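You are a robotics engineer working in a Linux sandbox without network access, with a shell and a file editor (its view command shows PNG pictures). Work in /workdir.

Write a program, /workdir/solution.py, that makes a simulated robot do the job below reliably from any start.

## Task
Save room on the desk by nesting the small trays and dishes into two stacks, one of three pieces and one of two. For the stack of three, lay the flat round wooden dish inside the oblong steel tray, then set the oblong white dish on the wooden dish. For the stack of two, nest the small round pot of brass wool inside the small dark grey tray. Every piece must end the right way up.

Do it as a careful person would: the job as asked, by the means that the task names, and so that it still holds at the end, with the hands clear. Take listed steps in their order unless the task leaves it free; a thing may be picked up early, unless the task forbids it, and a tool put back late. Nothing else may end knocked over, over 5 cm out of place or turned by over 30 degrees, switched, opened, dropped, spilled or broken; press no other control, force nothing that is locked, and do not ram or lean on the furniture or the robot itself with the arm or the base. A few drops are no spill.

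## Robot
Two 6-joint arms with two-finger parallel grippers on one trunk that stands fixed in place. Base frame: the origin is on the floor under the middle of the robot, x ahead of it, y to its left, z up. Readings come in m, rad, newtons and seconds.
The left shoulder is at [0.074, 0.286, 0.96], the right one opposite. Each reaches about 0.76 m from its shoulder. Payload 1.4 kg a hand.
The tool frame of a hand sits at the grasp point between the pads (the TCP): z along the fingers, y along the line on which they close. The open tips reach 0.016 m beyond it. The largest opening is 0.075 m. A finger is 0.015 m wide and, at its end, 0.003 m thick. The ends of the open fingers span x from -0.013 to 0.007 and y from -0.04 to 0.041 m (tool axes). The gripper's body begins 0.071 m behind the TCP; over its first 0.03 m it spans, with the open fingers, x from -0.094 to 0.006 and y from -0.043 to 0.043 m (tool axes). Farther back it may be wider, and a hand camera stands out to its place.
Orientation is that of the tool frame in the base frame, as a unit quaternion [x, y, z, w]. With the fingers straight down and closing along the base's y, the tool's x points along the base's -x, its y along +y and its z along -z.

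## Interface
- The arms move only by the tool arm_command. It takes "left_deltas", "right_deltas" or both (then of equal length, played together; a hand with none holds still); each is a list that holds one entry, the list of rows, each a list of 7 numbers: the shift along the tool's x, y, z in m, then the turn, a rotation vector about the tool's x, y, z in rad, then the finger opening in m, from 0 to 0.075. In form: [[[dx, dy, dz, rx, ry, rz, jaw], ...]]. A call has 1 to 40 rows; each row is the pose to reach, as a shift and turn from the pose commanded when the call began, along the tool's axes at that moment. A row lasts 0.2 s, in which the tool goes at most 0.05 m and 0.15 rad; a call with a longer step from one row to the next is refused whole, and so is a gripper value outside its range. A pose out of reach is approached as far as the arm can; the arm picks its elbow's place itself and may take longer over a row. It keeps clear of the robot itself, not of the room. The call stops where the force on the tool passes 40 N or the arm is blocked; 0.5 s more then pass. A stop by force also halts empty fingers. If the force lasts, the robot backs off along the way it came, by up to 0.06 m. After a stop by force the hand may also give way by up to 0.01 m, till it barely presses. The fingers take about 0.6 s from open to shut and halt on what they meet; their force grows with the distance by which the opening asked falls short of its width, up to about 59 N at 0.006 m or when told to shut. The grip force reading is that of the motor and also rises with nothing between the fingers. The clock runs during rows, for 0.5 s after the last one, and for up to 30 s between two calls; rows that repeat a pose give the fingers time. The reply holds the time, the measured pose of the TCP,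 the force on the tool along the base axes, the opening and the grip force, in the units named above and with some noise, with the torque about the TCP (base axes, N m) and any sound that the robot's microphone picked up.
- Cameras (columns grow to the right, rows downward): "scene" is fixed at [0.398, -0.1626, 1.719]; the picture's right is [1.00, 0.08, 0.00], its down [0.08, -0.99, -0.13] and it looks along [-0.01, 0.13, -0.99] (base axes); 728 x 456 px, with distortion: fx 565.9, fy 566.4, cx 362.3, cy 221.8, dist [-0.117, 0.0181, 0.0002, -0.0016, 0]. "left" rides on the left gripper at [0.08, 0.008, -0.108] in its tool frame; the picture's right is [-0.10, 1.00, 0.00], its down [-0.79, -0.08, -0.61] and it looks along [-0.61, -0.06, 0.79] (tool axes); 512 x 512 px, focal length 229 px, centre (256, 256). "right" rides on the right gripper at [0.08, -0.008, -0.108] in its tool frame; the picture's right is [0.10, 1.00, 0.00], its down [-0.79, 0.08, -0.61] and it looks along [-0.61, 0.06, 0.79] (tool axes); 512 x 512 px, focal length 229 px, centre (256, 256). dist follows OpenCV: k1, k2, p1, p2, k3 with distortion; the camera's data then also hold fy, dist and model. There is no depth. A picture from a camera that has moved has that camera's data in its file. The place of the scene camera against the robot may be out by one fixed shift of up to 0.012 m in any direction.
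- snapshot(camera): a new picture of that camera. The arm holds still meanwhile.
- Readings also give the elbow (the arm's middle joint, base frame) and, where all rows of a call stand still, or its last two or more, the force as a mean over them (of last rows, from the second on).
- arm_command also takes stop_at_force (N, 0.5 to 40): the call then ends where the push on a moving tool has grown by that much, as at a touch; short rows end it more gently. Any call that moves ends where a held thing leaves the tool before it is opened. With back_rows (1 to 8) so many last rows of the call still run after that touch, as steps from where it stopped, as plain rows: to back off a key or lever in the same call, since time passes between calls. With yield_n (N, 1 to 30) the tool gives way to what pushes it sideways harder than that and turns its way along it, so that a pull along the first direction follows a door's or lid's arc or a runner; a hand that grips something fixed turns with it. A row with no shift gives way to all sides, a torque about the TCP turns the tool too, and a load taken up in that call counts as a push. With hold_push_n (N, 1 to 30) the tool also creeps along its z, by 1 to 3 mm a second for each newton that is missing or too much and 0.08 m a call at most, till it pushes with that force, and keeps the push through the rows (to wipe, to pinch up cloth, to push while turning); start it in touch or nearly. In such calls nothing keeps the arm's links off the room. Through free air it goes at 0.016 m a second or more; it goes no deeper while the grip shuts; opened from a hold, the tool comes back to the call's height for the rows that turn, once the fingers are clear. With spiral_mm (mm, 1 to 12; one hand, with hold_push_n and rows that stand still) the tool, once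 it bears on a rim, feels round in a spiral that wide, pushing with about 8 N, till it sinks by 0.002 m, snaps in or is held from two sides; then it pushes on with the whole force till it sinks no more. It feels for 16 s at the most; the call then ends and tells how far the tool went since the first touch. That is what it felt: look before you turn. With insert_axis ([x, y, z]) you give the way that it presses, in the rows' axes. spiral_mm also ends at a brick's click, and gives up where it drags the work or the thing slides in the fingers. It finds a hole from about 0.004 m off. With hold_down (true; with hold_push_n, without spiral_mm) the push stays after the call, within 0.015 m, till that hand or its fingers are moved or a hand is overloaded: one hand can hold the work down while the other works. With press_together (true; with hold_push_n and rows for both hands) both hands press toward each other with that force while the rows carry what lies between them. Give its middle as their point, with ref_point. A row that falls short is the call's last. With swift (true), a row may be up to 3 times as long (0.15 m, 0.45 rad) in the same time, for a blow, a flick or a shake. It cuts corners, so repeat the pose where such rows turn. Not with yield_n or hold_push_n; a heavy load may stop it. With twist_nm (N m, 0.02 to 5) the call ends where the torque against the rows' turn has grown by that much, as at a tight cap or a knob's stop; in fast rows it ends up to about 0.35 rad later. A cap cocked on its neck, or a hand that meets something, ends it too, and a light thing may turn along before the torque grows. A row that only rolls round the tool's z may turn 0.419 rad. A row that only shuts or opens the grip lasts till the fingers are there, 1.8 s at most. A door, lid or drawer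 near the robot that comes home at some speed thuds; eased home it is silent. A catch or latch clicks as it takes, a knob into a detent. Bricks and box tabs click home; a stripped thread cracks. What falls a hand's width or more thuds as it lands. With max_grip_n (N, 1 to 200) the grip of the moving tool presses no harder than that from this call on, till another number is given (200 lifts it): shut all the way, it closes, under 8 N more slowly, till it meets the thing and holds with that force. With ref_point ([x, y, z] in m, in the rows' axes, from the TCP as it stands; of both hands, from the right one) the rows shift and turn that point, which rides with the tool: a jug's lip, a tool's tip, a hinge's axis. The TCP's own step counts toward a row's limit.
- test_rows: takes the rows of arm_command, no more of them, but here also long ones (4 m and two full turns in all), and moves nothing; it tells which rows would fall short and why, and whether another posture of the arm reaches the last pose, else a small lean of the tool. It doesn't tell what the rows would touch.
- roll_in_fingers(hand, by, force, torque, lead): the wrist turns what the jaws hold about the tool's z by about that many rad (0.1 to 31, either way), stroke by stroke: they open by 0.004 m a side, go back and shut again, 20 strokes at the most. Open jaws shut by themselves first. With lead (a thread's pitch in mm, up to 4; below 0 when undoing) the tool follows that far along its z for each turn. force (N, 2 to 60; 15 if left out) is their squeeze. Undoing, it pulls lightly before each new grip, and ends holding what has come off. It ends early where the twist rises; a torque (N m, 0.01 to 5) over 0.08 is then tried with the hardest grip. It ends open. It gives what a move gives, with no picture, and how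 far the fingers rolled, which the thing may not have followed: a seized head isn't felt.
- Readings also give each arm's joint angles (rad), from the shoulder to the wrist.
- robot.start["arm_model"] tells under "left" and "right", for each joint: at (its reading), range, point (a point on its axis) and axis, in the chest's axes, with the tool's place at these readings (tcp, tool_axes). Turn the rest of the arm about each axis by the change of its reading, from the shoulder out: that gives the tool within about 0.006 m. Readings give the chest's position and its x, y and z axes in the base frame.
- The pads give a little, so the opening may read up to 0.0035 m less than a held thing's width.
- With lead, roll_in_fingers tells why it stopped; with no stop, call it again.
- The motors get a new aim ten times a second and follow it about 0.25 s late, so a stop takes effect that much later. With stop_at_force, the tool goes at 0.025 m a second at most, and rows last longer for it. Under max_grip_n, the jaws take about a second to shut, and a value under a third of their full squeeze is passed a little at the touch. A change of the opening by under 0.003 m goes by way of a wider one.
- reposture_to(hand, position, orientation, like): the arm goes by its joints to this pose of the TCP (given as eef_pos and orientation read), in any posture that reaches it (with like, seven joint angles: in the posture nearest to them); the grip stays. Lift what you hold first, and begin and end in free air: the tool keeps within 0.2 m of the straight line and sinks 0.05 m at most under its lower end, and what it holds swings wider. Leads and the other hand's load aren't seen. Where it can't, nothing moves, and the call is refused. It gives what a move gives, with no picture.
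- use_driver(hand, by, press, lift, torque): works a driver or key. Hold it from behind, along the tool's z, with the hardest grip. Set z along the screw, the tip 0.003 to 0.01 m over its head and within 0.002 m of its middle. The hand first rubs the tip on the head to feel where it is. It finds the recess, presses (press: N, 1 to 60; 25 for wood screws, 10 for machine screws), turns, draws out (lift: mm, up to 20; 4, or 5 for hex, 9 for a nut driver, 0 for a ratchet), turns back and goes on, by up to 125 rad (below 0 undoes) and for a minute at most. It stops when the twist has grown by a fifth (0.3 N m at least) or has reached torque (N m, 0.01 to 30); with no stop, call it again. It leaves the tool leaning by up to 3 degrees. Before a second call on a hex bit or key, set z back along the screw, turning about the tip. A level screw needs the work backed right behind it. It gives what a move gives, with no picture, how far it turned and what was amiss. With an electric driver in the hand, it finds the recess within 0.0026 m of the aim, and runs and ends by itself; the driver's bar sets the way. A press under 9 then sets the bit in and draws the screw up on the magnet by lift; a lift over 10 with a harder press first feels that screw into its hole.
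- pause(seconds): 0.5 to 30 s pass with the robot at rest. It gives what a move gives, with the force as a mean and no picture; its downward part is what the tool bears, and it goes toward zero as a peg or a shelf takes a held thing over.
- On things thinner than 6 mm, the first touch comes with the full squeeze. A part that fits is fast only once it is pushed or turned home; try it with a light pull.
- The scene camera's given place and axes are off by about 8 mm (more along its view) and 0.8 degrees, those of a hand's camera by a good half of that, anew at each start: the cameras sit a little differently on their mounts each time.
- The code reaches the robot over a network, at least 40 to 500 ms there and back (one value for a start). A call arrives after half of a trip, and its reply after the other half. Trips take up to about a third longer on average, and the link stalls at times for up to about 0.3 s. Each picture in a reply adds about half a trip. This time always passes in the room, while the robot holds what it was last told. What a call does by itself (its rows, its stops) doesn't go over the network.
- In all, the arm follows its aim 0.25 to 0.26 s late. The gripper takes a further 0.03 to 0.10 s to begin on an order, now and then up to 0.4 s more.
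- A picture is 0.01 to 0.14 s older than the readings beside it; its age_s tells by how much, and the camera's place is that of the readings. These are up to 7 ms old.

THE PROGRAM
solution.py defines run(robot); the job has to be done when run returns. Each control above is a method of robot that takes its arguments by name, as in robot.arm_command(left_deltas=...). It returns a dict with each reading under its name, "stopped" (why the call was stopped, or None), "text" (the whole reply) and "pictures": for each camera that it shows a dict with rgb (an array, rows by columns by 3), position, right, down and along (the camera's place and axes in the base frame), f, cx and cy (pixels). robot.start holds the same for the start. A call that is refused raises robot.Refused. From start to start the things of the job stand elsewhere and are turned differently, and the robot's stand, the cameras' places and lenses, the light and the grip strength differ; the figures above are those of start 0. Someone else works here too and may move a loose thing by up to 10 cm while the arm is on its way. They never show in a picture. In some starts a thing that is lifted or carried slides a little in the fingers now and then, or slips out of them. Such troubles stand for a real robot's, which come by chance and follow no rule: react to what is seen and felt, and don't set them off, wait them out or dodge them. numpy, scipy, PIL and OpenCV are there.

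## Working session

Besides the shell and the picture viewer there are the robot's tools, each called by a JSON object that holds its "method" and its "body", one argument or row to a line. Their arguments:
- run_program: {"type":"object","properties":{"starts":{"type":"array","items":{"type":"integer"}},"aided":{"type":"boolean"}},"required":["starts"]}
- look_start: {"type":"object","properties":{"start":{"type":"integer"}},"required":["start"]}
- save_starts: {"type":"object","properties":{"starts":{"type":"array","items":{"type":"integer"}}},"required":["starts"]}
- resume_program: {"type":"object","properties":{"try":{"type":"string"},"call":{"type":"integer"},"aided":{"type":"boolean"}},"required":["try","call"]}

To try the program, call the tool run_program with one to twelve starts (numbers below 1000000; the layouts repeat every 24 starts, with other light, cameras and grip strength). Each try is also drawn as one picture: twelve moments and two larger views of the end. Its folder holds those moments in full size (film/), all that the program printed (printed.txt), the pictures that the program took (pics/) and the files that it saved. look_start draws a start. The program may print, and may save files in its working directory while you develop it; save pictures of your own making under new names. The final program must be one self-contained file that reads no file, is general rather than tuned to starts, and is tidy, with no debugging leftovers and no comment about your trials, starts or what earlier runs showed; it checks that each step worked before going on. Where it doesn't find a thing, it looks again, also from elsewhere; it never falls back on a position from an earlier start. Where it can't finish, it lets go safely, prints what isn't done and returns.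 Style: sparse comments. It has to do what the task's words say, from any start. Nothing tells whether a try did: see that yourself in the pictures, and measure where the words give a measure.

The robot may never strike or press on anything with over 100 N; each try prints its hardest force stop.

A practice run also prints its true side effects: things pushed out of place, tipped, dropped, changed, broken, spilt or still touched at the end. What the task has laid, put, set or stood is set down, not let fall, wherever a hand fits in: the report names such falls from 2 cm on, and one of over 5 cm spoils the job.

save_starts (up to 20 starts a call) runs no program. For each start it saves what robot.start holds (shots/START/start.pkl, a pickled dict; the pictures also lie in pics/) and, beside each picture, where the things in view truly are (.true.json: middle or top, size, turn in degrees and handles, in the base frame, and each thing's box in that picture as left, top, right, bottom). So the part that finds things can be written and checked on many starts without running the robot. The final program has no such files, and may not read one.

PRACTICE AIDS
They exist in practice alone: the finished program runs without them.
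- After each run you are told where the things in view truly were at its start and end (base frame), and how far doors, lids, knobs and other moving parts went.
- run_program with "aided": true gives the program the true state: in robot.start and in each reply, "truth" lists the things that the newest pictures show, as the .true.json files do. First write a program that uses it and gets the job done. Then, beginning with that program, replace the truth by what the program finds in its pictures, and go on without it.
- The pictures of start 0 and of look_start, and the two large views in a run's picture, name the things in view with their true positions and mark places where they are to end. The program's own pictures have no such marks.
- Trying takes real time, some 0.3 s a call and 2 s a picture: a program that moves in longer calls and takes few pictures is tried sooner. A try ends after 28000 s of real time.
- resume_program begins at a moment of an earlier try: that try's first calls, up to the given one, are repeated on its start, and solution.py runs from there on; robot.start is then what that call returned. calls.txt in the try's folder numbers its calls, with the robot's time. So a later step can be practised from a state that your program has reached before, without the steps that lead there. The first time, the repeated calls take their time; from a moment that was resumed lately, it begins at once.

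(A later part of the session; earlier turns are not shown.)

```bash
cd /workdir && wc -l parts/*.py && cat parts/p*.py | head -420
```

```text
  136 parts/p0_head.py
  214 parts/p1_vision.py
  232 parts/p2_arm.py
  236 parts/p3_track.py
  176 parts/p4_job.py
  309 parts/p5_job.py
 1303 total
"""Nest the wooden dish and the white dish in the steel tray, and the brass wool pot in the grey tray."""
from collections import Counter, namedtuple
from contextlib import suppress
from itertools import product

import cv2
import numpy as np
from scipy.linalg import block_diag
from scipy.optimize import linprog
from scipy.spatial.transform import Rotation

DESK = 0.75
FLOOR = 0.004  # of a tray, above the desk
UP = np.array([0.0, 0.0, 1.0])
OPEN = 0.075
EDGE_NOISE, COLOUR_BLEED = 1.5, 0.5  # pixels
ROUNDING = 0.002

Shape = namedtuple("Shape", "name length width corner height wall")
SHAPES = {
    "wood": Shape("wooden dish", 0.057, 0.057, 0.0285, 0.007, 0.0),
    "pot": Shape("brass wool pot", 0.056, 0.056, 0.028, 0.020, 0.002),
    "white": Shape("white dish", 0.125, 0.070, 0.013, 0.014, 0.003),
    "steel": Shape("steel tray", 0.130, 0.085, 0.007, 0.020, 0.003),
    "grey": Shape("grey tray", 0.085, 0.075, 0.006, 0.014, 0.003),
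}


class Setback(Exception):
    """A step did not work out; the job goes on from a fresh look."""


def rot(vector):
    return Rotation.from_rotvec(vector).as_matrix()


def rotvec(matrix):
    return Rotation.from_matrix(matrix).as_rotvec()


def nearest_rotation(matrix):
    u, _, vt = np.linalg.svd(matrix)
    return u @ vt


def ramp(value, low, high):
    return np.clip((value - low) / (high - low), 0, 1)


def wrap(angle, period=2 * np.pi):
    return (angle + period / 2) % period - period / 2


class Pose:
    def __init__(self, p, R):
        self.p, self.R = np.array(p, float), R

    def __matmul__(self, other):
        return Pose(self.place(other.p), self.R @ other.R)

    def place(self, points):
        return points @ self.R.T + self.p

    def inverse(self):
        return Pose(-self.p @ self.R, self.R.T)

    def moved(self, twist):
        return Pose(self.p + twist[:3], rot(twist[3:]) @ self.R)

    def raised(self, height):
        return Pose(self.p + height * UP, self.R)

    def twist_to(self, other):
        return np.r_[other.p - self.p, rotvec(other.R @ self.R.T)]

    @property
    def yaw(self):
        return np.arctan2(self.R[1, 0], self.R[0, 0])

    @property
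    def lean(self):
        return np.arccos(np.clip(self.R[2, 2], -1, 1))


def upright(x, y, z, yaw):
    return Pose([x, y, z], rot(UP * yaw))


def levelled(pose):
    return upright(*pose.p[:2], DESK, pose.yaw)


def twist_at(offset):
    """Maps a twist about a point to the same twist about a point this far from it."""
    return np.block([[np.eye(3), np.cross(np.eye(3), -offset)], [np.zeros((3, 3)), np.eye(3)]])


def is_round(kind):
    return SHAPES[kind].length == SHAPES[kind].width


def outline_distance(kind, x, y):
    """Signed distance from a piece's outline, in its own axes."""
    s = SHAPES[kind]
    a, b = np.abs(x) - s.length / 2 + s.corner, np.abs(y) - s.width / 2 + s.corner
    return np.hypot(np.maximum(a, 0), np.maximum(b, 0)) + np.minimum(np.maximum(a, b), 0) - s.corner


def rim_of(s):
    a, b = s.length / 2 - s.corner, s.width / 2 - s.corner
    points, normals = [], []
    for quarter, (half, other) in enumerate([(a, b), (b, a)] * 2):
        count = int(round(2 * other / 0.004))
        side = [(half, other * ((2 * i + 1) / count - 1), 0.0) for i in range(count)]
        count = max(2, int(round(s.corner * np.pi / 2 / 0.003)))
        side += [(half, other, (i + 0.5) / count * np.pi / 2) for i in range(count)]
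        x, y, angle = np.array(side).T
        normal, turn = np.c_[np.cos(angle), np.sin(angle), 0 * angle], rot(UP * quarter * np.pi / 2)
        points.append((np.c_[x, y, 0 * x + s.height] + s.corner * normal) @ turn.T)
        normals.append(normal @ turn.T)
    return np.concatenate(points), np.concatenate(normals)


RIMS = {kind: rim_of(shape) for kind, shape in SHAPES.items()}


def outline(kind, pose, eye=None):
    """Points of a piece's visible outline and their outward normals; its pose is that of its underside."""
    points, normals = RIMS[kind][0].copy(), RIMS[kind][1]
    if eye is not None and not SHAPES[kind].wall:
        points[((pose.inverse().place(eye) - points) * normals).sum(1) > 0, 2] = ROUNDING
    return pose.place(points), normals @ pose.R.T


def hull(kind, pose):
    return pose.place(np.r_[RIMS[kind][0], RIMS[kind][0] * [1, 1, 0]])


def grid(half, step):
    return np.meshgrid(*[np.arange(-int(half / step), int(half / step) + 1) * step] * 2)


class View:
    """A picture with its camera."""

    def __init__(self, picture):
        self.log = np.log(picture["rgb"].astype(np.float32) + 15)
        axes = np.array([picture["right"], picture["down"], picture["along"]], float).T
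        self.pose = Pose(picture["position"], nearest_rotation(axes))
        self.f = np.array([picture["f"], picture.get("fy", picture["f"])])
        self.c = np.array([picture["cx"], picture["cy"]])
        self.dist = picture.get("dist")
        self.free = np.ones(self.log.shape[:2], np.float32)
        self.desk = None

    def pixels(self, local):
        xy = local[..., :2] / np.maximum(local[..., 2:], 1e-3)
        if self.dist is not None:
            k1, k2, p1, p2, k3 = self.dist
            x, y = xy[..., :1], xy[..., 1:]
            r2 = np.minimum(x * x + y * y, 3.0)
            xy = xy * (1 + k1 * r2 + k2 * r2 ** 2 + k3 * r2 ** 3) + np.concatenate(
                [2 * p1 * x * y + p2 * (r2 + 2 * x * x), p1 * (r2 + 2 * y * y) + 2 * p2 * x * y], -1)
        return xy * self.f + self.c - 0.5

    def project(self, points):
        return self.pixels((points - self.pose.p) @ self.pose.R)

    def sample(self, uv, mask=1):
        uv = np.clip(uv, -1e4, 1e4).astype(np.float32)
        colour = cv2.remap(self.log, uv, None, cv2.INTER_LINEAR, borderMode=cv2.BORDER_REPLICATE)
        return colour, cv2.remap(self.free * mask, uv, None, cv2.INTER_LINEAR) > 0.99

    def top_down(self, plane, half, step, mask=1):
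        x, y = grid(half, step)
        points = plane.place(np.dstack([x, y, 0 * x]))
        return (points, *self.sample(self.project(points), mask))

    def shadow(self, points, grow=2):
        """A mask that is 0 where these points' hull hides what lies behind."""
        mask = np.ones_like(self.free)
        corners = cv2.convexHull(np.clip(self.project(points), -4000, 4000).round().astype(np.int32))
        cv2.fillConvexPoly(mask, corners, 0)
        cv2.polylines(mask, [corners], True, 0, 2 * grow + 1)
        return mask

    def find_desk_colour(self):
        _, colour, seen = self.top_down(upright(0.5, 0.05, DESK, 0), 0.3, 0.004)
        colour = colour[seen]
        dull = colour[np.ptp(colour, axis=1) < 0.25]
        self.desk = np.median(dull if len(dull) > 50 else self.log.reshape(-1, 3), axis=0)


def contrast(kind, colour):
    """The channel in which a piece's outline stands out."""
    return colour @ np.array([2.3, -1.7, -0.4] if kind == "wood" else [0.33, 0.34, 0.33], np.float32)


def brassy(colour):
    r, g, b = np.moveaxis(colour, -1, 0)
    return ramp(g - b, 0.2, 0.45) * ramp((g - b) - (r - g), 0.05, 0.2)


def looks_like(kind, colour):
    """How well a colour, taken against the desk's, suits the inside of a piece."""
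    r, g, b = np.moveaxis(colour, -1, 0)
    light = (r + g + b) / 3
    if kind == "wood":
        return ramp(r - g, 0.12, 0.24) * ramp(r - g, 0.65, 0.5) * ramp((r - g) - (g - b), -0.06, 0.04)
    if kind == "pot":
        return brassy(colour) * ramp(light, 1.0, 0.7)
    if kind == "white":
        return ramp(light, 0.45, 0.7) * ramp(r - b, 0.2, 0.1)
    if kind == "grey":
        return ramp(light, -0.6, -0.35) * ramp(light, 0.7, 0.45) * ramp(r - b, 0.4, 0.25)
    return ramp(light, -0.45, -0.2) * ramp(g - b, 0.4, 0.25)


Match = namedtuple("Match", "score pose scale")


def search(view, kind, around, radius, yaws, scales=(1.0,), mask=1, step=0.0015):
    """The best few places, in order, for a piece that is shifted and turned within the plane of a pose."""
    s = SHAPES[kind]
    size = np.hypot(s.length, s.width) / 2 * max(scales) + 0.005
    points, colour, seen = view.top_down(around @ upright(0, 0, s.height, 0), radius + size, step, mask)
    gy, gx = np.gradient(cv2.GaussianBlur(contrast(kind, colour), (0, 0), 0.0008 / step))
    valid = cv2.erode(seen.astype(np.uint8), np.ones((3, 3), np.uint8))
    thin = kind in ("grey", "steel", "pot")
    norm = 1 / (np.hypot(gx, gy) + (12 if thin else 30) * step)
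    edges = -(np.gradient(gx * norm * valid, axis=1) + np.gradient(gy * norm * valid, axis=0)).astype(np.float32)
    inside = looks_like(kind, cv2.GaussianBlur(colour, (0, 0), 0.002 / step) - view.desk)
    inside = np.where(seen, inside, 0.7).astype(np.float32)
    near = np.hypot(*grid(radius + size, step)) <= radius
    x, y = grid(size, step)
    options = list(product(scales, [0.0] if is_round(kind) else yaws))
    best, chosen = np.full(seen.shape, -1.0), np.zeros(seen.shape, int)
    for option, (scale, yaw) in enumerate(options):
        c, sn = np.cos(yaw) / scale, np.sin(yaw) / scale
        d = outline_distance(kind, c * x + sn * y, c * y - sn * x) * scale
        band = ramp(d, step / 2, -step / 2) - thin * ramp(d + s.wall, step / 2, -step / 2)
        band /= np.hypot(*np.gradient(band)).sum()
        core, ring = d < -0.009, (d > 0.002) & (d < 0.005)
        colouring = core / core.sum() - 0.5 * ring / ring.sum() * (not thin)
        score = np.maximum(cv2.filter2D(edges, -1, band), 0) * cv2.filter2D(inside, -1, colouring) * near
        best, chosen = np.maximum(best, score), np.where(score > best, option, chosen)
    matches = []
    for _ in range(3):
        i = np.unravel_index(np.argmax(best), best.shape)
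        scale, yaw = options[chosen[i]]
        matches.append(Match(best[i], Pose(points[i], around.R) @ upright(0, 0, -s.height, yaw), scale))
        best[np.linalg.norm(points - points[i], axis=2) < s.width] = -1
    return matches


def find_edges(view, kind, pose, reach, mask):
    """For each outline point in view: the point, where its edge is seen, the direction across it, its strength."""
    points, normals = outline(kind, pose, view.pose.p)
    uv = view.project(points)
    along = view.project(points + 1e-3 * np.cross(pose.R[:, 2], normals)) - uv
    along /= np.linalg.norm(along, axis=1, keepdims=True) + 1e-9
    across = np.c_[along[:, 1], -along[:, 0]]
    scale = ((uv - view.project(points - normals * 1e-3)) * across).sum(1) * 1e3
    across *= np.where(scale < 0, -1, 1)[:, None]
    shifts = np.arange(-reach - 0.5, reach + 0.51, 0.5)
    seen = np.ones(len(uv), bool)

    def strip(offset):
        line = uv[:, None] + across[:, None] * (shifts + np.reshape(offset, (-1, 1)))[..., None]
        colour, free = view.sample(np.hstack([line + side * along[:, None] for side in (-1.5, 0, 1.5)]), mask)
        seen[:] &= free.all(1)
        return colour.reshape(len(uv), 3, -1, 3).mean(1) - view.desk

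    def step(offset):
        rise = contrast(kind, strip(offset - 1) - strip(offset + 1))
        return rise / (np.abs(rise) + 0.25)

    if SHAPES[kind].wall:
        width = np.abs(scale) * SHAPES[kind].wall
        spare = np.maximum(0, 0.8 - width) / 2
        share = 0.7 if kind == "white" else 0.5
        response = share * step(spare) - (1 - share) * step(-width - spare)
        if kind == "pot":
            response *= (1 - brassy(strip(1.0))) * (1 - brassy(strip(-width / 2)))
    else:
        response = step(COLOUR_BLEED)
    rows = np.arange(len(uv))
    i = 1 + np.argmax((response * np.exp(-0.3 * (shifts / reach) ** 2))[:, 1:-1], axis=1)
    low, peak, high = response[rows, i - 1], response[rows, i], response[rows, i + 1]
    shift = shifts[i] + 0.5 * np.clip((high - low) / np.maximum(2 * (2 * peak - low - high), 1e-6), -1, 1)
    strength = np.where(peak >= np.maximum(low, high), ramp(peak, 0.04, 0.25), 0)
    return points[seen], (uv + across * shift[:, None])[seen], across[seen], strength[seen]


Fit = namedtuple("Fit", "twist information evidence quality")


def best_fit(fits):
    return max(fits, key=lambda result: sum(result.quality.values()))


def fit(view, poses, prior, matches, masks):
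    """Fit twists of the camera and of each piece to the picture, starting about their coarse matches.

    The picture's cost of twists z is z.information.z - 2 evidence.z; quality is the share of each
    piece's visible outline that lies on an edge.
    """
    start, stiffness = view.pose, np.linalg.inv(prior)
    guesses = {kind: view.project(m.pose.place(RIMS[kind][0] * [m.scale, m.scale, 1])) for kind, m in matches.items()}

    def refine(twist, reach):
        view.pose = start.moved(twist[:6])
        terms, quality = [], {}
        for i, kind in enumerate(poses, 1):
            pose = poses[kind].moved(twist[6 * i:6 * i + 6])
            if reach:
                points, target, across, strength = find_edges(view, kind, pose, reach, masks[kind])
            else:
                points, target = np.repeat(outline(kind, pose)[0], 2, axis=0), np.repeat(guesses[kind], 2, axis=0)
                across, strength = np.tile(np.eye(2), (len(points) // 2, 1)), np.full(len(points), 0.6 / len(points))
            uv = view.project(points)
            slope = np.stack([((view.project(points + 1e-5 * e) - uv) * across).sum(1) for e in np.eye(3)], 1) * 1e5
            rows = np.zeros((len(points), len(prior)))
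            rows[:, :6] = -np.c_[slope, np.cross(points - view.pose.p, slope)]
            rows[:, 6 * i:6 * i + 6] = np.c_[slope, np.cross(points - pose.p, slope)]
            miss = ((target - uv) * across).sum(1)
            terms.append((rows, miss + rows @ twist, strength))
            quality[kind] = (strength * (np.abs(miss) < 1.2)).sum() / max(len(points), 0.25 * len(RIMS[kind][0]))
        view.pose = start
        rows, seen, strength = map(np.concatenate, zip(*terms))
        for _ in range(4):
            weight = strength / (1 + ((seen - rows @ twist) / (0.35 * reach or 1e3)) ** 2) ** 2 / EDGE_NOISE ** 2
            information, evidence = rows.T @ (rows * weight[:, None]), rows.T @ (weight * seen)
            twist = np.linalg.solve(information + stiffness, evidence)
        return Fit(twist, information, evidence, quality)

    def converge(twist, reaches):
        for reach in reaches:
            result = refine(twist, reach)
            twist = result.twist
        return result

    coarse = converge(np.zeros(len(prior)), (0, 0, 0))
    scatter = np.linalg.cholesky(np.linalg.inv(coarse.information + stiffness))
    draws = np.random.default_rng(0).normal(size=(8, len(prior)))
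    results = [converge(twist, (5, 4, 3, 2.5, 2, 2)) for twist in (coarse.twist, 0 * coarse.twist)]
    for draw in draws:
        if max(min(result.quality.values()) for result in results) < 0.75:
            results.append(converge(coarse.twist + scatter @ draw, (8, 6, 4, 3, 2.5, 2, 2)))
    return best_fit(results)


# One finger in tool axes, with y counted outward from its inner face.
FINGER_EDGES = (((0.006, 0.0020, 0.016), (0.006, 0.0071, -0.0123), 8),
                ((0.006, 0.0071, -0.0123), (0.006, 0.0187, -0.04), 16),
                ((0.006, 0.0004, 0.016), (-0.0073, 0.0004, 0.016), 2),
                ((-0.0073, 0.0004, 0.016), (-0.027, 0.0004, -0.010), 14),
                ((-0.027, 0.0004, -0.010), (-0.0357, 0.0004, -0.025), 6))
FINGER_HULLS = (np.array([[0.006, 0, 0.016], [-0.007, 0, 0.016], [0.006, 0.002, 0.016], [0.006, 0.007, -0.012],
                          [0.006, 0, -0.06], [-0.06, 0, -0.05]]),
                np.array([[0.006, 0.007, -0.012], [0.006, 0.023, -0.046], [0.006, 0.027, -0.06], [0.006, 0, -0.06],
                          [-0.03, 0, -0.012]]))
PALM = np.array([[x, y, z] for x in (0.008, -0.09) for y in (-0.062, 0.062) for z in (-0.056, -0.1)])
CAMERA = np.array([[0.097, y, -0.095] for y in (-0.03, -0.01, 0.01, 0.03)])
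HAND, HAND_MARGIN = np.r_[PALM, CAMERA], 0.0125  # these points stand that far clear of the housing
TIPS = np.array([[0.006, 0, 0.016], [-0.007, 0, 0.016]])
PAD = np.array([0, 0, 0.012])


def both_fingers(points, opening):
    return [(np.array(points) + [0, opening / 2, 0]) * [1, side, 1] for side in (1, -1)]


def hand_axes(yaw, tilt):
    """Fingers down, then tilted toward the heading yaw; they close across that heading."""
    return rot(UP * yaw) @ rot([0, np.pi - tilt, 0])


def edge_tensor(view):
    gy, gx = np.gradient(cv2.GaussianBlur(view.log, (0, 0), 0.7), axis=(0, 1))
    tensor = np.dstack([(gx * gx).mean(2), (gx * gy).mean(2), (gy * gy).mean(2)])
    return tensor / (tensor[..., :1] + tensor[..., 2:] + 0.04 ** 2)


def find_mount(view, tensor, nominal):
    """The camera's pose in the tool frame, from the open fingers' edges, which stay put in all its pictures."""
    shares = [(np.arange(n)[:, None] + 0.7) / (n + 0.4) for _, _, n in FINGER_EDGES]
    points, ahead = (np.concatenate(both_fingers(np.concatenate(
        [np.add(a, np.subtract(b, a) * (t + extra)) for (a, b, _), t in zip(FINGER_EDGES, shares)]), OPEN))
        for extra in (0, 0.01))

    def project(local, twist):
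        return view.pixels((local - nominal.p - twist[..., None, :3]) @ (rot(twist.reshape(-1, 6)[0, 3:]) @ nominal.R))

    def normals(twist):
        along = project(ahead, twist) - project(points, twist)
        return along[..., ::-1] * [-1, 1] / np.linalg.norm(along, axis=-1, keepdims=True)

    def response(uv, n):
        t = cv2.remap(tensor, uv.astype(np.float32), None, cv2.INTER_LINEAR)
        return t[..., 0] * n[..., 0] ** 2 + 2 * t[..., 1] * n[..., 0] * n[..., 1] + t[..., 2] * n[..., 1] ** 2

    twists = np.stack(np.meshgrid(*[np.arange(-0.015, 0.0151, 0.001)] * 3, 0, 0, 0), -1).reshape(-1, 6)
    twist = twists[np.argmax(response(project(points, twists), normals(twists)).mean(1))]
    stiffness = np.diag(np.repeat([0.005, 0.005], 3) ** -2.0)
    for reach in (3, 2, 1.5, 1.5, 1.5):
        uv, n = project(points, twist), normals(twist)
        shifts = np.arange(-reach - 1, reach + 1.01, 0.25)
        strength = np.maximum(response(uv[:, None] + n[:, None] * shifts[:, None], n[:, None]), 1e-3)
        strength /= 1.02 - strength
        weight = strength ** 3 * np.exp(-0.5 * (shifts / reach) ** 2)
        miss = weight @ shifts / weight.sum(1)
        rows = np.stack([((project(points, twist + 1e-5 * e) - uv) * n).sum(1) for e in np.eye(6)], 1) * 1e5
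        weight = np.minimum(strength.max(1), 1) ** 2 / (0.5 + miss ** 2)
        twist = twist + np.linalg.solve(stiffness + rows.T @ (rows * weight[:, None]),
                                        rows.T @ (weight * miss) - stiffness @ twist)
    return nominal.moved(twist)


class Arm:
```

```bash
cd /workdir && cat parts/p*.py | sed -n 420,830p
```

```text
class Arm:
    """One arm. Its poses are true ones: the readings, corrected by the errors that its camera reveals."""

    # Six joint offsets, a twist in tool axes and one in base axes.
    ERROR_SPREAD = np.repeat([0.015, 0.015, 0.0015, 0.02, 0.005, 0.035], 3)
    STRAIGHTEST = 0.45
    # Each joint's sag and its play against the motion, each with its growth as the upper arm leans out.
    SLACK = 0.001 * np.array([[0, 0, 3, 0], [0, -15, 11, 12], [-2, 12, 5, 5],
                              [0, -4, 5, 0], [0, 0, 5, 0], [0, 0, 4, 0]])

    def __init__(self, robot, side):
        self.robot, self.side = robot, side
        model, chest = robot.start["arm_model"][side], np.array(robot.start["chest position"])
        self.real = np.linalg.norm(model["axis"], axis=1) > 0.5
        self.rest, self.limits, self.points, axes = (np.array(model[key])[self.real]
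                                                     for key in ("at", "range", "point", "axis"))
        self.points += chest
        self.axes = axes / np.linalg.norm(axes, axis=1, keepdims=True)
        self.rest_pose = Pose(model["tcp"] + chest, nearest_rotation(np.array(model["tool_axes"]).T))
        self.error = np.zeros(len(self.ERROR_SPREAD))
        self.read(robot.start)
        self.aim, self.slack, self.jaw = self.q, self.SLACK.copy(), OPEN
        view = View(robot.start["pictures"][side])
        self.mount = self.nominal_mount = self.reading.inverse() @ view.pose
        self.finger_edges = [edge_tensor(view)]
        self.held, self.grip, self.travel = None, None, 0.0

    def read(self, reply):
        def value(name):
            return np.array(reply[f"{self.side}_{name}"], float)

        self.reading = Pose(value("eef_pos"), Rotation.from_quat(value("orientation")).as_matrix())
        self.q, self.opening = value("joint angles")[self.real], float(value("opening"))

    def chain(self, q):
        """The tool's pose, and each joint's place and axis."""
        link, points, axes = Pose(np.zeros(3), np.eye(3)), [], []
        for point, axis, turn in zip(self.points, self.axes, rot(self.axes * (q - self.rest)[:, None])):
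            points.append(link.place(point))
            axes.append(link.R @ axis)
            link = link @ Pose(point - turn @ point, turn)
        return link @ self.rest_pose, np.array(points), np.array(axes)

    @property
    def tool_offset(self):
        return self.chain(self.q)[0].inverse() @ self.reading @ Pose(self.error[6:9], rot(self.error[9:12]))

    @property
    def pose(self):
        return (self.chain(self.q + self.error[:6])[0] @ self.tool_offset).moved(self.error[12:])

    def error_effect(self):
        """The tool's twist for a change of each error."""
        tool, points, axes = self.chain(self.q + self.error[:6])
        return np.hstack([np.r_[np.cross(axes, tool.p - points).T, axes.T], block_diag(tool.R, tool.R), np.eye(6)])

    def joints_for(self, target, margin=0.0):
        """Joint readings that bring the tool nearest to a pose, and whether it gets there."""
        goal = target.moved(-self.error[12:]) @ self.tool_offset.inverse()
        low, high = self.limits[:, 0] + margin, self.limits[:, 1] - margin
        low[2] = self.STRAIGHTEST + 2 * margin
        q = self.rest.copy()
        for _ in range(40):
            tool, points, axes = self.chain(q + self.error[:6])
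            miss = tool.twist_to(goal) * [1, 1, 1, 0.1, 0.1, 0.1]
            if np.linalg.norm(miss) < 5e-5:
                return q, True
            slope = np.r_[np.cross(axes, tool.p - points).T, 0.1 * axes.T]
            for _ in range(2):
                step = np.linalg.solve(slope.T @ slope + 1e-5 * np.eye(6), slope.T @ miss)
                slope = slope * ~((q <= low) & (step < 0) | (q >= high) & (step > 0))
            before, q = q, np.clip(q + step * 0.5 / max(np.abs(step).max(), 0.5), low, high)
            if np.abs(q - before).max() < 1e-4:
                break
        return q, False

    def send(self, steps):
        rows = [[*step.p, *rotvec(step.R), self.jaw] for step in steps + steps[-1:]]
        reply = self.robot.arm_command(**{self.side + "_deltas": [np.array(rows).tolist()]})
        self.read(reply)
        return reply

    def command(self, steps):
        reply = self.send(steps)
        trouble = reply["stopped"]
        if not trouble and "out of reach" in reply["text"]:
            trouble, away = "out of reach", np.array([0.4, self.reading.p[1], 1.05]) - self.reading.p
            self.send([upright(*0.02 * away @ self.reading.R / np.linalg.norm(away), 0)])
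        if trouble:
            self.aim = self.q
            raise Setback(f"the {self.side} arm was stopped ({trouble})")

    def pace(self, twist, step):
        """The share of a move done at each row; near a straight elbow the hand follows only slow rows."""
        shares, pose = np.linspace(0, 1, 9), self.pose
        elbow = np.array([self.joints_for(pose.moved(twist * share))[0][2] for share in shares])
        even = max(np.linalg.norm(twist[:3]) / step, np.linalg.norm(twist[3:]) / 0.1, 0.1) * shares[1]
        rows = np.r_[0, np.cumsum(np.maximum(even, np.abs(np.diff(1 / np.sin(elbow / 2))) / 0.15))]
        return np.interp(np.linspace(0, rows[-1], int(rows[-1]) + 2), rows, shares)

    def move(self, target, step=0.03, free=True):
        """Go straight to a pose, aiming past it by the joints' sag and play; in free air, learn these."""
        goal = self.joints_for(target)[0]
        way = np.clip((goal - self.q) / 0.004, -1, 1)
        before, after = ([1, q[1] - 0.7, 0, 0] + np.outer(way, [0, 0, 1, q[1] - 0.7]) for q in (self.q, goal))
        first, aim = self.q + (self.slack * before).sum(1), goal + (self.slack * after).sum(1)
        start, _, axes = self.chain(first)
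        twist = start.twist_to(self.chain(aim)[0])
        turn = np.linalg.norm(twist[3:])
        if turn > 1.5 and twist[5] * ((aim - first) @ axes)[2] < 0:
            twist[3:] *= 1 - 2 * np.pi / turn  # the wrist has to go the long way round
        path = [self.chain(q)[0] for q in (self.aim, (self.aim + first) / 2)]
        path += [start.moved(twist * share) for share in self.pace(twist, step)]
        self.travel += np.linalg.norm(twist[:3]) + 0.2 * turn
        for i in range(0, len(path) - 1, 28):
            self.command([path[i].inverse() @ pose for pose in path[i + 1:i + 29]])
        self.aim = aim
        if np.linalg.norm(self.chain(goal)[0].p - self.chain(self.q)[0].p) > 0.03:
            self.aim = self.q
        elif free:
            self.slack += (goal - self.q)[:, None] * after * [0.35, 0.2, 0.2, 0.1]

    def settle(self, target, sideways):
        for _ in range(4):
            self.move(target, step=0.01)
            miss = self.pose.twist_to(target)
            if np.hypot(*miss[:2]) < sideways and abs(miss[2]) < 0.0055:
                break

    def descend(self, target, near=0.0015, press=0.005):
        """Go down to a pose or onto what lies in the way, aiming deeper where friction holds the arm up."""
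        extra = 0.0
        for _ in range(3):
            self.move(target.raised(-extra), step=0.006, free=False)
            short = self.pose.p[2] - target.p[2]
            if short < near or extra >= press:
                break
            extra = min(extra + short, press)

    def set_jaw(self, opening):
        self.jaw = opening
        self.command([upright(0, 0, 0, 0)])

    def wait(self):
        self.read(self.robot.pause(seconds=1.5))

    def view(self):
        view = View(self.robot.snapshot(camera=self.side)["pictures"][self.side])
        if self.opening > OPEN - 0.001 and len(self.finger_edges) < 5:
            self.finger_edges.append(edge_tensor(view))
            self.mount = find_mount(view, np.mean(self.finger_edges, 0), self.nominal_mount)
        view.pose = self.pose @ self.mount
        for part in [PALM] + [f for points in FINGER_HULLS for f in both_fingers(points, self.opening)]:
            view.free *= view.shadow(self.pose.place(part))
        return view

    def links(self):
        """Rough hulls of the arm, which hide the desk from above."""
        tool, points, _ = self.chain(self.q)
        box = np.array([[x, y, z] for x in (-1, 1) for y in (-1, 1) for z in (-1, 1)])
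        bones = [np.r_[a + 0.04 * box, b + 0.04 * box] for a, b in zip(points[1:], points[2:])]
        return bones + [tool.place(box * [0.11, 0.06, 0.055] + [0.01, 0, -0.115]),
                        tool.place(box * [0.03, 0.06, 0.04] + [-0.015, 0, -0.02])]


def variance(*spreads):
    return np.diag(np.concatenate(spreads) ** 2)


class Tracker:
    """One Kalman filter over the errors of both arms, of the scene camera and of each piece's pose."""

    SLID = variance([0.02, 0.02, 0.0002, 0.002, 0.002, 0.2])
    LOOSE = variance([0.006] * 3, [0.08] * 3)
    LEEWAY = variance([0.004, 0.004, 0.001, 0.01, 0.01, 0.05])
    GRIPPED = variance([0.003, 0.0006, 0.003], [0.015, 0.04, 0.015])
    JITTER = variance([0.0002] * 3, [0.0015] * 3)
    SURE = {kind: 0.4 if kind == "wood" else 0.55 for kind in SHAPES}
    YAWS = np.radians(np.arange(0, 180, 3))
    DRIFT = variance([0] * 12, [0.0015] * 3, [0.003] * 3)

    def __init__(self, robot, arms):
        self.robot, self.arms = robot, arms
        blocks = {side: variance(arm.ERROR_SPREAD) for side, arm in arms.items()}
        blocks["scene"] = variance([0.009, 0.009, 0.012], [0.012] * 3)
        blocks.update({kind: self.SLID for kind in SHAPES})
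        ends = np.cumsum([len(block) for block in blocks.values()])
        self.slots = {name: slice(end - len(blocks[name]), end) for name, end in zip(blocks, ends)}
        self.cov = block_diag(*blocks.values())
        self.scene_error = np.zeros(6)
        self.poses, self.handled, self.latest = {}, set(), None

    def holder(self, kind):
        return next((arm for arm in self.arms.values() if arm.held == kind), None)

    def pose(self, kind):
        arm = self.holder(kind)
        return arm.pose @ arm.grip if arm else self.poses[kind]

    def put(self, kind, pose, cov):
        slot = self.slots[kind]
        self.poses[kind], self.cov[slot], self.cov[:, slot] = pose, 0, 0
        self.cov[slot, slot] = cov

    def view(self, camera):
        if camera == "scene":
            view = View(self.robot.snapshot(camera="scene")["pictures"]["scene"])
            view.pose = view.pose.moved(self.scene_error)
            for arm in self.arms.values():
                for link in arm.links():
                    view.free *= view.shadow(link)
        else:
            arm, slot = self.arms[camera], self.slots[camera]
            view = arm.view()
            self.cov[slot, slot] += self.DRIFT * min(0.2 + arm.travel / 0.04, 3)
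            arm.travel = 0.0
        view.find_desk_colour()
        self.latest = view
        return view

    def colour_shows(self, kind):
        """Whether the latest picture has a piece's colour where that piece should be."""
        view, inner = self.latest, self.pose(kind).place(RIMS[kind][0] * [0.5, 0.5, 1])
        return looks_like(kind, view.sample(view.project(inner)[None])[0] - view.desk).mean() > 0.15

    def mask(self, view, kind):
        """Leaves out what the other pieces hide of this one."""
        mask, top = 1, hull(kind, self.pose(kind))[:, 2].max()
        for other in self.poses:
            pose = self.pose(other)
            around = outline_distance(other, *pose.inverse().place(self.pose(kind).p)[:2]) < 0
            below = self.pose(kind).p[2] > pose.p[2]
            corners = hull(other, pose)
            ahead = ((corners - view.pose.p) @ view.pose.R[:, 2]).min() > 0.01
            if other != kind and ahead and corners[:, 2].max() > top and not (around and below):
                mask = mask * view.shadow(corners, 1)
        return mask

    def share_in_view(self, view, kind, mask, wanted):
        points = outline(kind, self.pose(kind))[0]
        rays = points - view.pose.p
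        steep = -rays[:, 2] > (0.12 if wanted else 0.25) * np.linalg.norm(rays, axis=1)
        return (view.sample(view.project(points)[None], mask)[1][0] & steep & (rays @ view.pose.R[:, 2] > 0.02)).mean()

    def effects(self, camera, view, kinds):
        """The twists of the camera and of these pieces for a change of the state, and their covariance."""
        effects = np.zeros((6 + 6 * len(kinds), len(self.cov)))
        arm = self.arms.get(camera)
        effects[:6, self.slots[camera]] = twist_at(view.pose.p - arm.pose.p) @ arm.error_effect() if arm else np.eye(6)
        for i, kind in enumerate(kinds, 1):
            rows, holder = slice(6 * i, 6 * i + 6), self.holder(kind)
            effects[rows, self.slots[kind]] = np.eye(6)
            if holder:
                reach = self.pose(kind).p - holder.pose.p
                effects[rows, self.slots[holder.side]] = twist_at(reach) @ holder.error_effect()
        return effects, effects @ self.cov @ effects.T + block_diag(*[self.JITTER] * (1 + len(kinds)))

    def match_nearby(self, camera, view, kind, mask):
        pose = self.pose(kind)
        ray = pose.p - view.pose.p
        relative = np.c_[-twist_at(ray), np.eye(6)]
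        spread = np.sqrt(np.diag(relative @ self.effects(camera, view, [kind])[1] @ relative.T))
        radius = min(0.04, 0.01 + 3 * spread[:2].max() + 2 * spread[2] * np.hypot(*ray[:2]) / -ray[2])
        turns, sizes = min(int(spread[5] / 0.015) + 1, 4), min(int(2.2 * spread[2] / -ray[2] / 0.03 + 0.5), 3)
        return search(view, kind, pose, radius, 0.045 * np.arange(-turns, turns + 1),
                      1 + 0.03 * np.arange(-sizes, sizes + 1), mask)[0]

    def measure(self, camera, view, matches, masks):
        """Fit the matched pieces, leaving out those that the picture does not bear out."""
        while matches:
            poses = {kind: self.pose(kind) for kind in matches}
            leeway = [self.LEEWAY * (not self.holder(kind)) for kind in matches]
            prior = self.effects(camera, view, list(matches))[1] + block_diag(0 * self.LEEWAY, *leeway)
            firm = {kind: Match(0.0, poses[kind], 1.0) for kind in matches if self.holder(kind)}
            starts = [{**matches, **firm}] * bool(firm) + [matches]
            result = best_fit(fit(view, poses, prior, start, masks) for start in starts)
            good = [kind for kind in matches if result.quality[kind] > self.SURE[kind]]
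            if len(good) == len(matches):
                return result
            matches = {kind: matches[kind] for kind in good}
        return None

    def absorb(self, camera, view, result):
        kinds = list(result.quality)

        def agreement(extra=0):
            prior = self.effects(camera, view, kinds)[1] + extra
            return result.evidence @ np.linalg.solve(result.information + np.linalg.inv(prior), result.evidence)

        loose = [kind for kind in kinds if not self.holder(kind)]
        for _ in loose:
            options = [(agreement(block_diag(0 * cov, *[cov * (k == kind) for k in kinds])) - toll, kind, cov)
                       for kind in loose for cov, toll in ((self.SLID, 16), (self.LOOSE + self.SLID, 45))]
            gain, kind, cov = max(options, key=lambda option: option[0])
            if gain < agreement():
                break
            self.cov[self.slots[kind], self.slots[kind]] += cov
        effects, prior = self.effects(camera, view, kinds)
        after = np.linalg.inv(result.information + np.linalg.inv(prior))
        gain = self.cov @ effects.T @ np.linalg.inv(prior)
        change = gain @ after @ result.evidence
        self.cov = self.cov - gain @ (prior - after) @ gain.T
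        self.cov = (self.cov + self.cov.T) / 2
        self.scene_error += change[self.slots["scene"]]
        for kind in self.poses:
            arm = self.holder(kind)
            if arm:
                arm.grip = arm.pose.inverse() @ self.pose(kind).moved(change[self.slots[kind]])
            else:
                self.poses[kind] = self.poses[kind].moved(change[self.slots[kind]])
        for side, arm in self.arms.items():
            arm.error += change[self.slots[side]]
        view.pose = view.pose.moved(effects[:6] @ change)

    def look(self, camera, watched=(), sought=()):
        """Take a picture, update all estimates and return the pieces seen.

        Watched pieces count even when largely hidden; sought ones are looked for farther off as well.
        """
        for arm in self.arms.values():
            if arm.held:
                if is_round(arm.held):
                    arm.grip.p[1] = 0.0
                axes = block_diag(arm.pose.R, arm.pose.R)
                self.put(arm.held, self.pose(arm.held), axes @ self.GRIPPED @ axes.T)
        view = self.view(camera)
        masks = {kind: self.mask(view, kind) for kind in self.poses}
        matches = {}
        for kind in self.poses:
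            wanted = kind in watched or kind in sought
            share = self.share_in_view(view, kind, masks[kind], wanted)
            near = camera == "scene" or np.linalg.norm(self.pose(kind).p - view.pose.p) < 0.45
            if near and share > (0.25 if wanted else 0.6):
                match = self.match_nearby(camera, view, kind, masks[kind])
                if match.score > 0.2 * share:
                    matches[kind] = match
                elif kind in watched:
                    matches[kind] = Match(0.0, self.pose(kind), 1.0)
        result = self.measure(camera, view, matches, masks)
        seen = list(result.quality) if result else []
        if result:
            self.absorb(camera, view, result)
        for kind in sought:
            if kind not in seen and self.seek(camera, view, kind, seen):
                seen.append(kind)
        return seen

    def resting(self, kind, pose):
        """How a piece that drops here comes to lie on the desk and on the other pieces."""
        level, supports = levelled(pose), [RIMS[kind][0] * [1, 1, 0]]
        for other in self.poses:
            if other != kind and not self.holder(other):
                beneath = level.inverse() @ self.pose(other)
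                rim = outline(other, beneath)[0]
                inside = outline_distance(other, *beneath.inverse().place(supports[0]).T[:2]) < 0
                supports += [rim[outline_distance(kind, *rim.T[:2]) < -0.002], supports[0][inside] + FLOOR * UP]
        x, y, z = np.vstack(supports).T
        along, across, height = linprog([0, 0, 1], -np.c_[x, y, np.ones_like(x)], -z, bounds=(None, None)).x
        return level @ Pose(height * UP, rot(np.arctan([across, -along, 0])))

    def candidates(self, camera, view, kind, mask):
        """Poses at which a piece may lie; one that was handled may have dropped onto another."""
        handled, areas = kind in self.handled, []
        if kind in self.poses:
            areas.append((self.poses[kind].p[:2], 0.135))
        if camera == "scene":
            areas.append(((0.47, -0.03), 0.38))
        elif not areas:
            areas.append((self.arms[camera].pose.p[:2], 0.2))
        for (centre, radius), height in product(areas, (0, 0.01, 0.02) if handled else (0,)):
            matches = search(view, kind, upright(*centre, DESK + height, 0), radius, self.YAWS, mask=mask)
            for match in matches:
                if match.score > max(0.15 if handled else 0.25, 0.7 * matches[0].score):
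                    yield self.resting(kind, match.pose) if handled else match.pose

    def seek(self, camera, view, kind, seen=()):
        """Search widely for a piece, away from the pieces already seen."""
        handled, mask = kind in self.handled, 1
        for other in seen:
            may_hold_it = handled or (is_round(kind) and SHAPES[other].length > SHAPES[kind].length)
            if self.holder(other) or not may_hold_it:
                mask = mask * view.shadow(hull(other, self.pose(other)), 0)
        poses, cov, spread = dict(self.poses), self.cov.copy(), self.SLID + self.LOOSE * handled
        finds = []
        for guess in list(self.candidates(camera, view, kind, mask)):
            self.put(kind, guess, spread)
            if self.share_in_view(view, kind, mask, False) > 0.6:
                match = self.match_nearby(camera, view, kind, mask)
                result = self.measure(camera, view, {kind: match}, {kind: mask})
                if result:
                    finds.append((result.quality[kind] + 0.5 * match.score, guess, result))
        self.poses, self.cov = poses, cov
        _, guess, result = max(finds, key=lambda find: find[0], default=(0, None, None))
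        doubt = (0.1 if camera == "scene" else 0.15) * (handled or not is_round(kind))
        if not result or result.quality[kind] < self.SURE[kind] + doubt:
            return False
        self.put(kind, guess, spread)
        self.absorb(camera, view, result)
        return True


STEPS = {"wood": "steel", "white": "steel", "pot": "grey"}
TIP_HEIGHT = {"wood": -0.002, "white": 0.007, "pot": 0.0105}
HELD_WIDTH = {"wood": (0.051, 0.061), "white": (0.0008, 0.0045), "pot": (0.050, 0.059)}
TRIES = 7
PARKED = {"left": Pose([0.3, 0.42, 1.0], hand_axes(0.3, 0)), "right": Pose([0.3, -0.45, 0.98], hand_axes(-0.3, 0))}
VANTAGES = (("left", 0.36, 0.1), ("right", 0.38, -0.15), ("right", 0.54, -0.24), ("left", 0.52, 0.06))
MIDDLE = upright(0.4, 0.0, DESK, 0)
BEAM_FRONT, BEAM_TOP = 0.18, 0.885  # the robot's own cross-beam, with a margin
AWKWARD = 2.4
SWINGS = np.radians([0, -15, 15, -30, 30, -45, 45, -65, 65])
```

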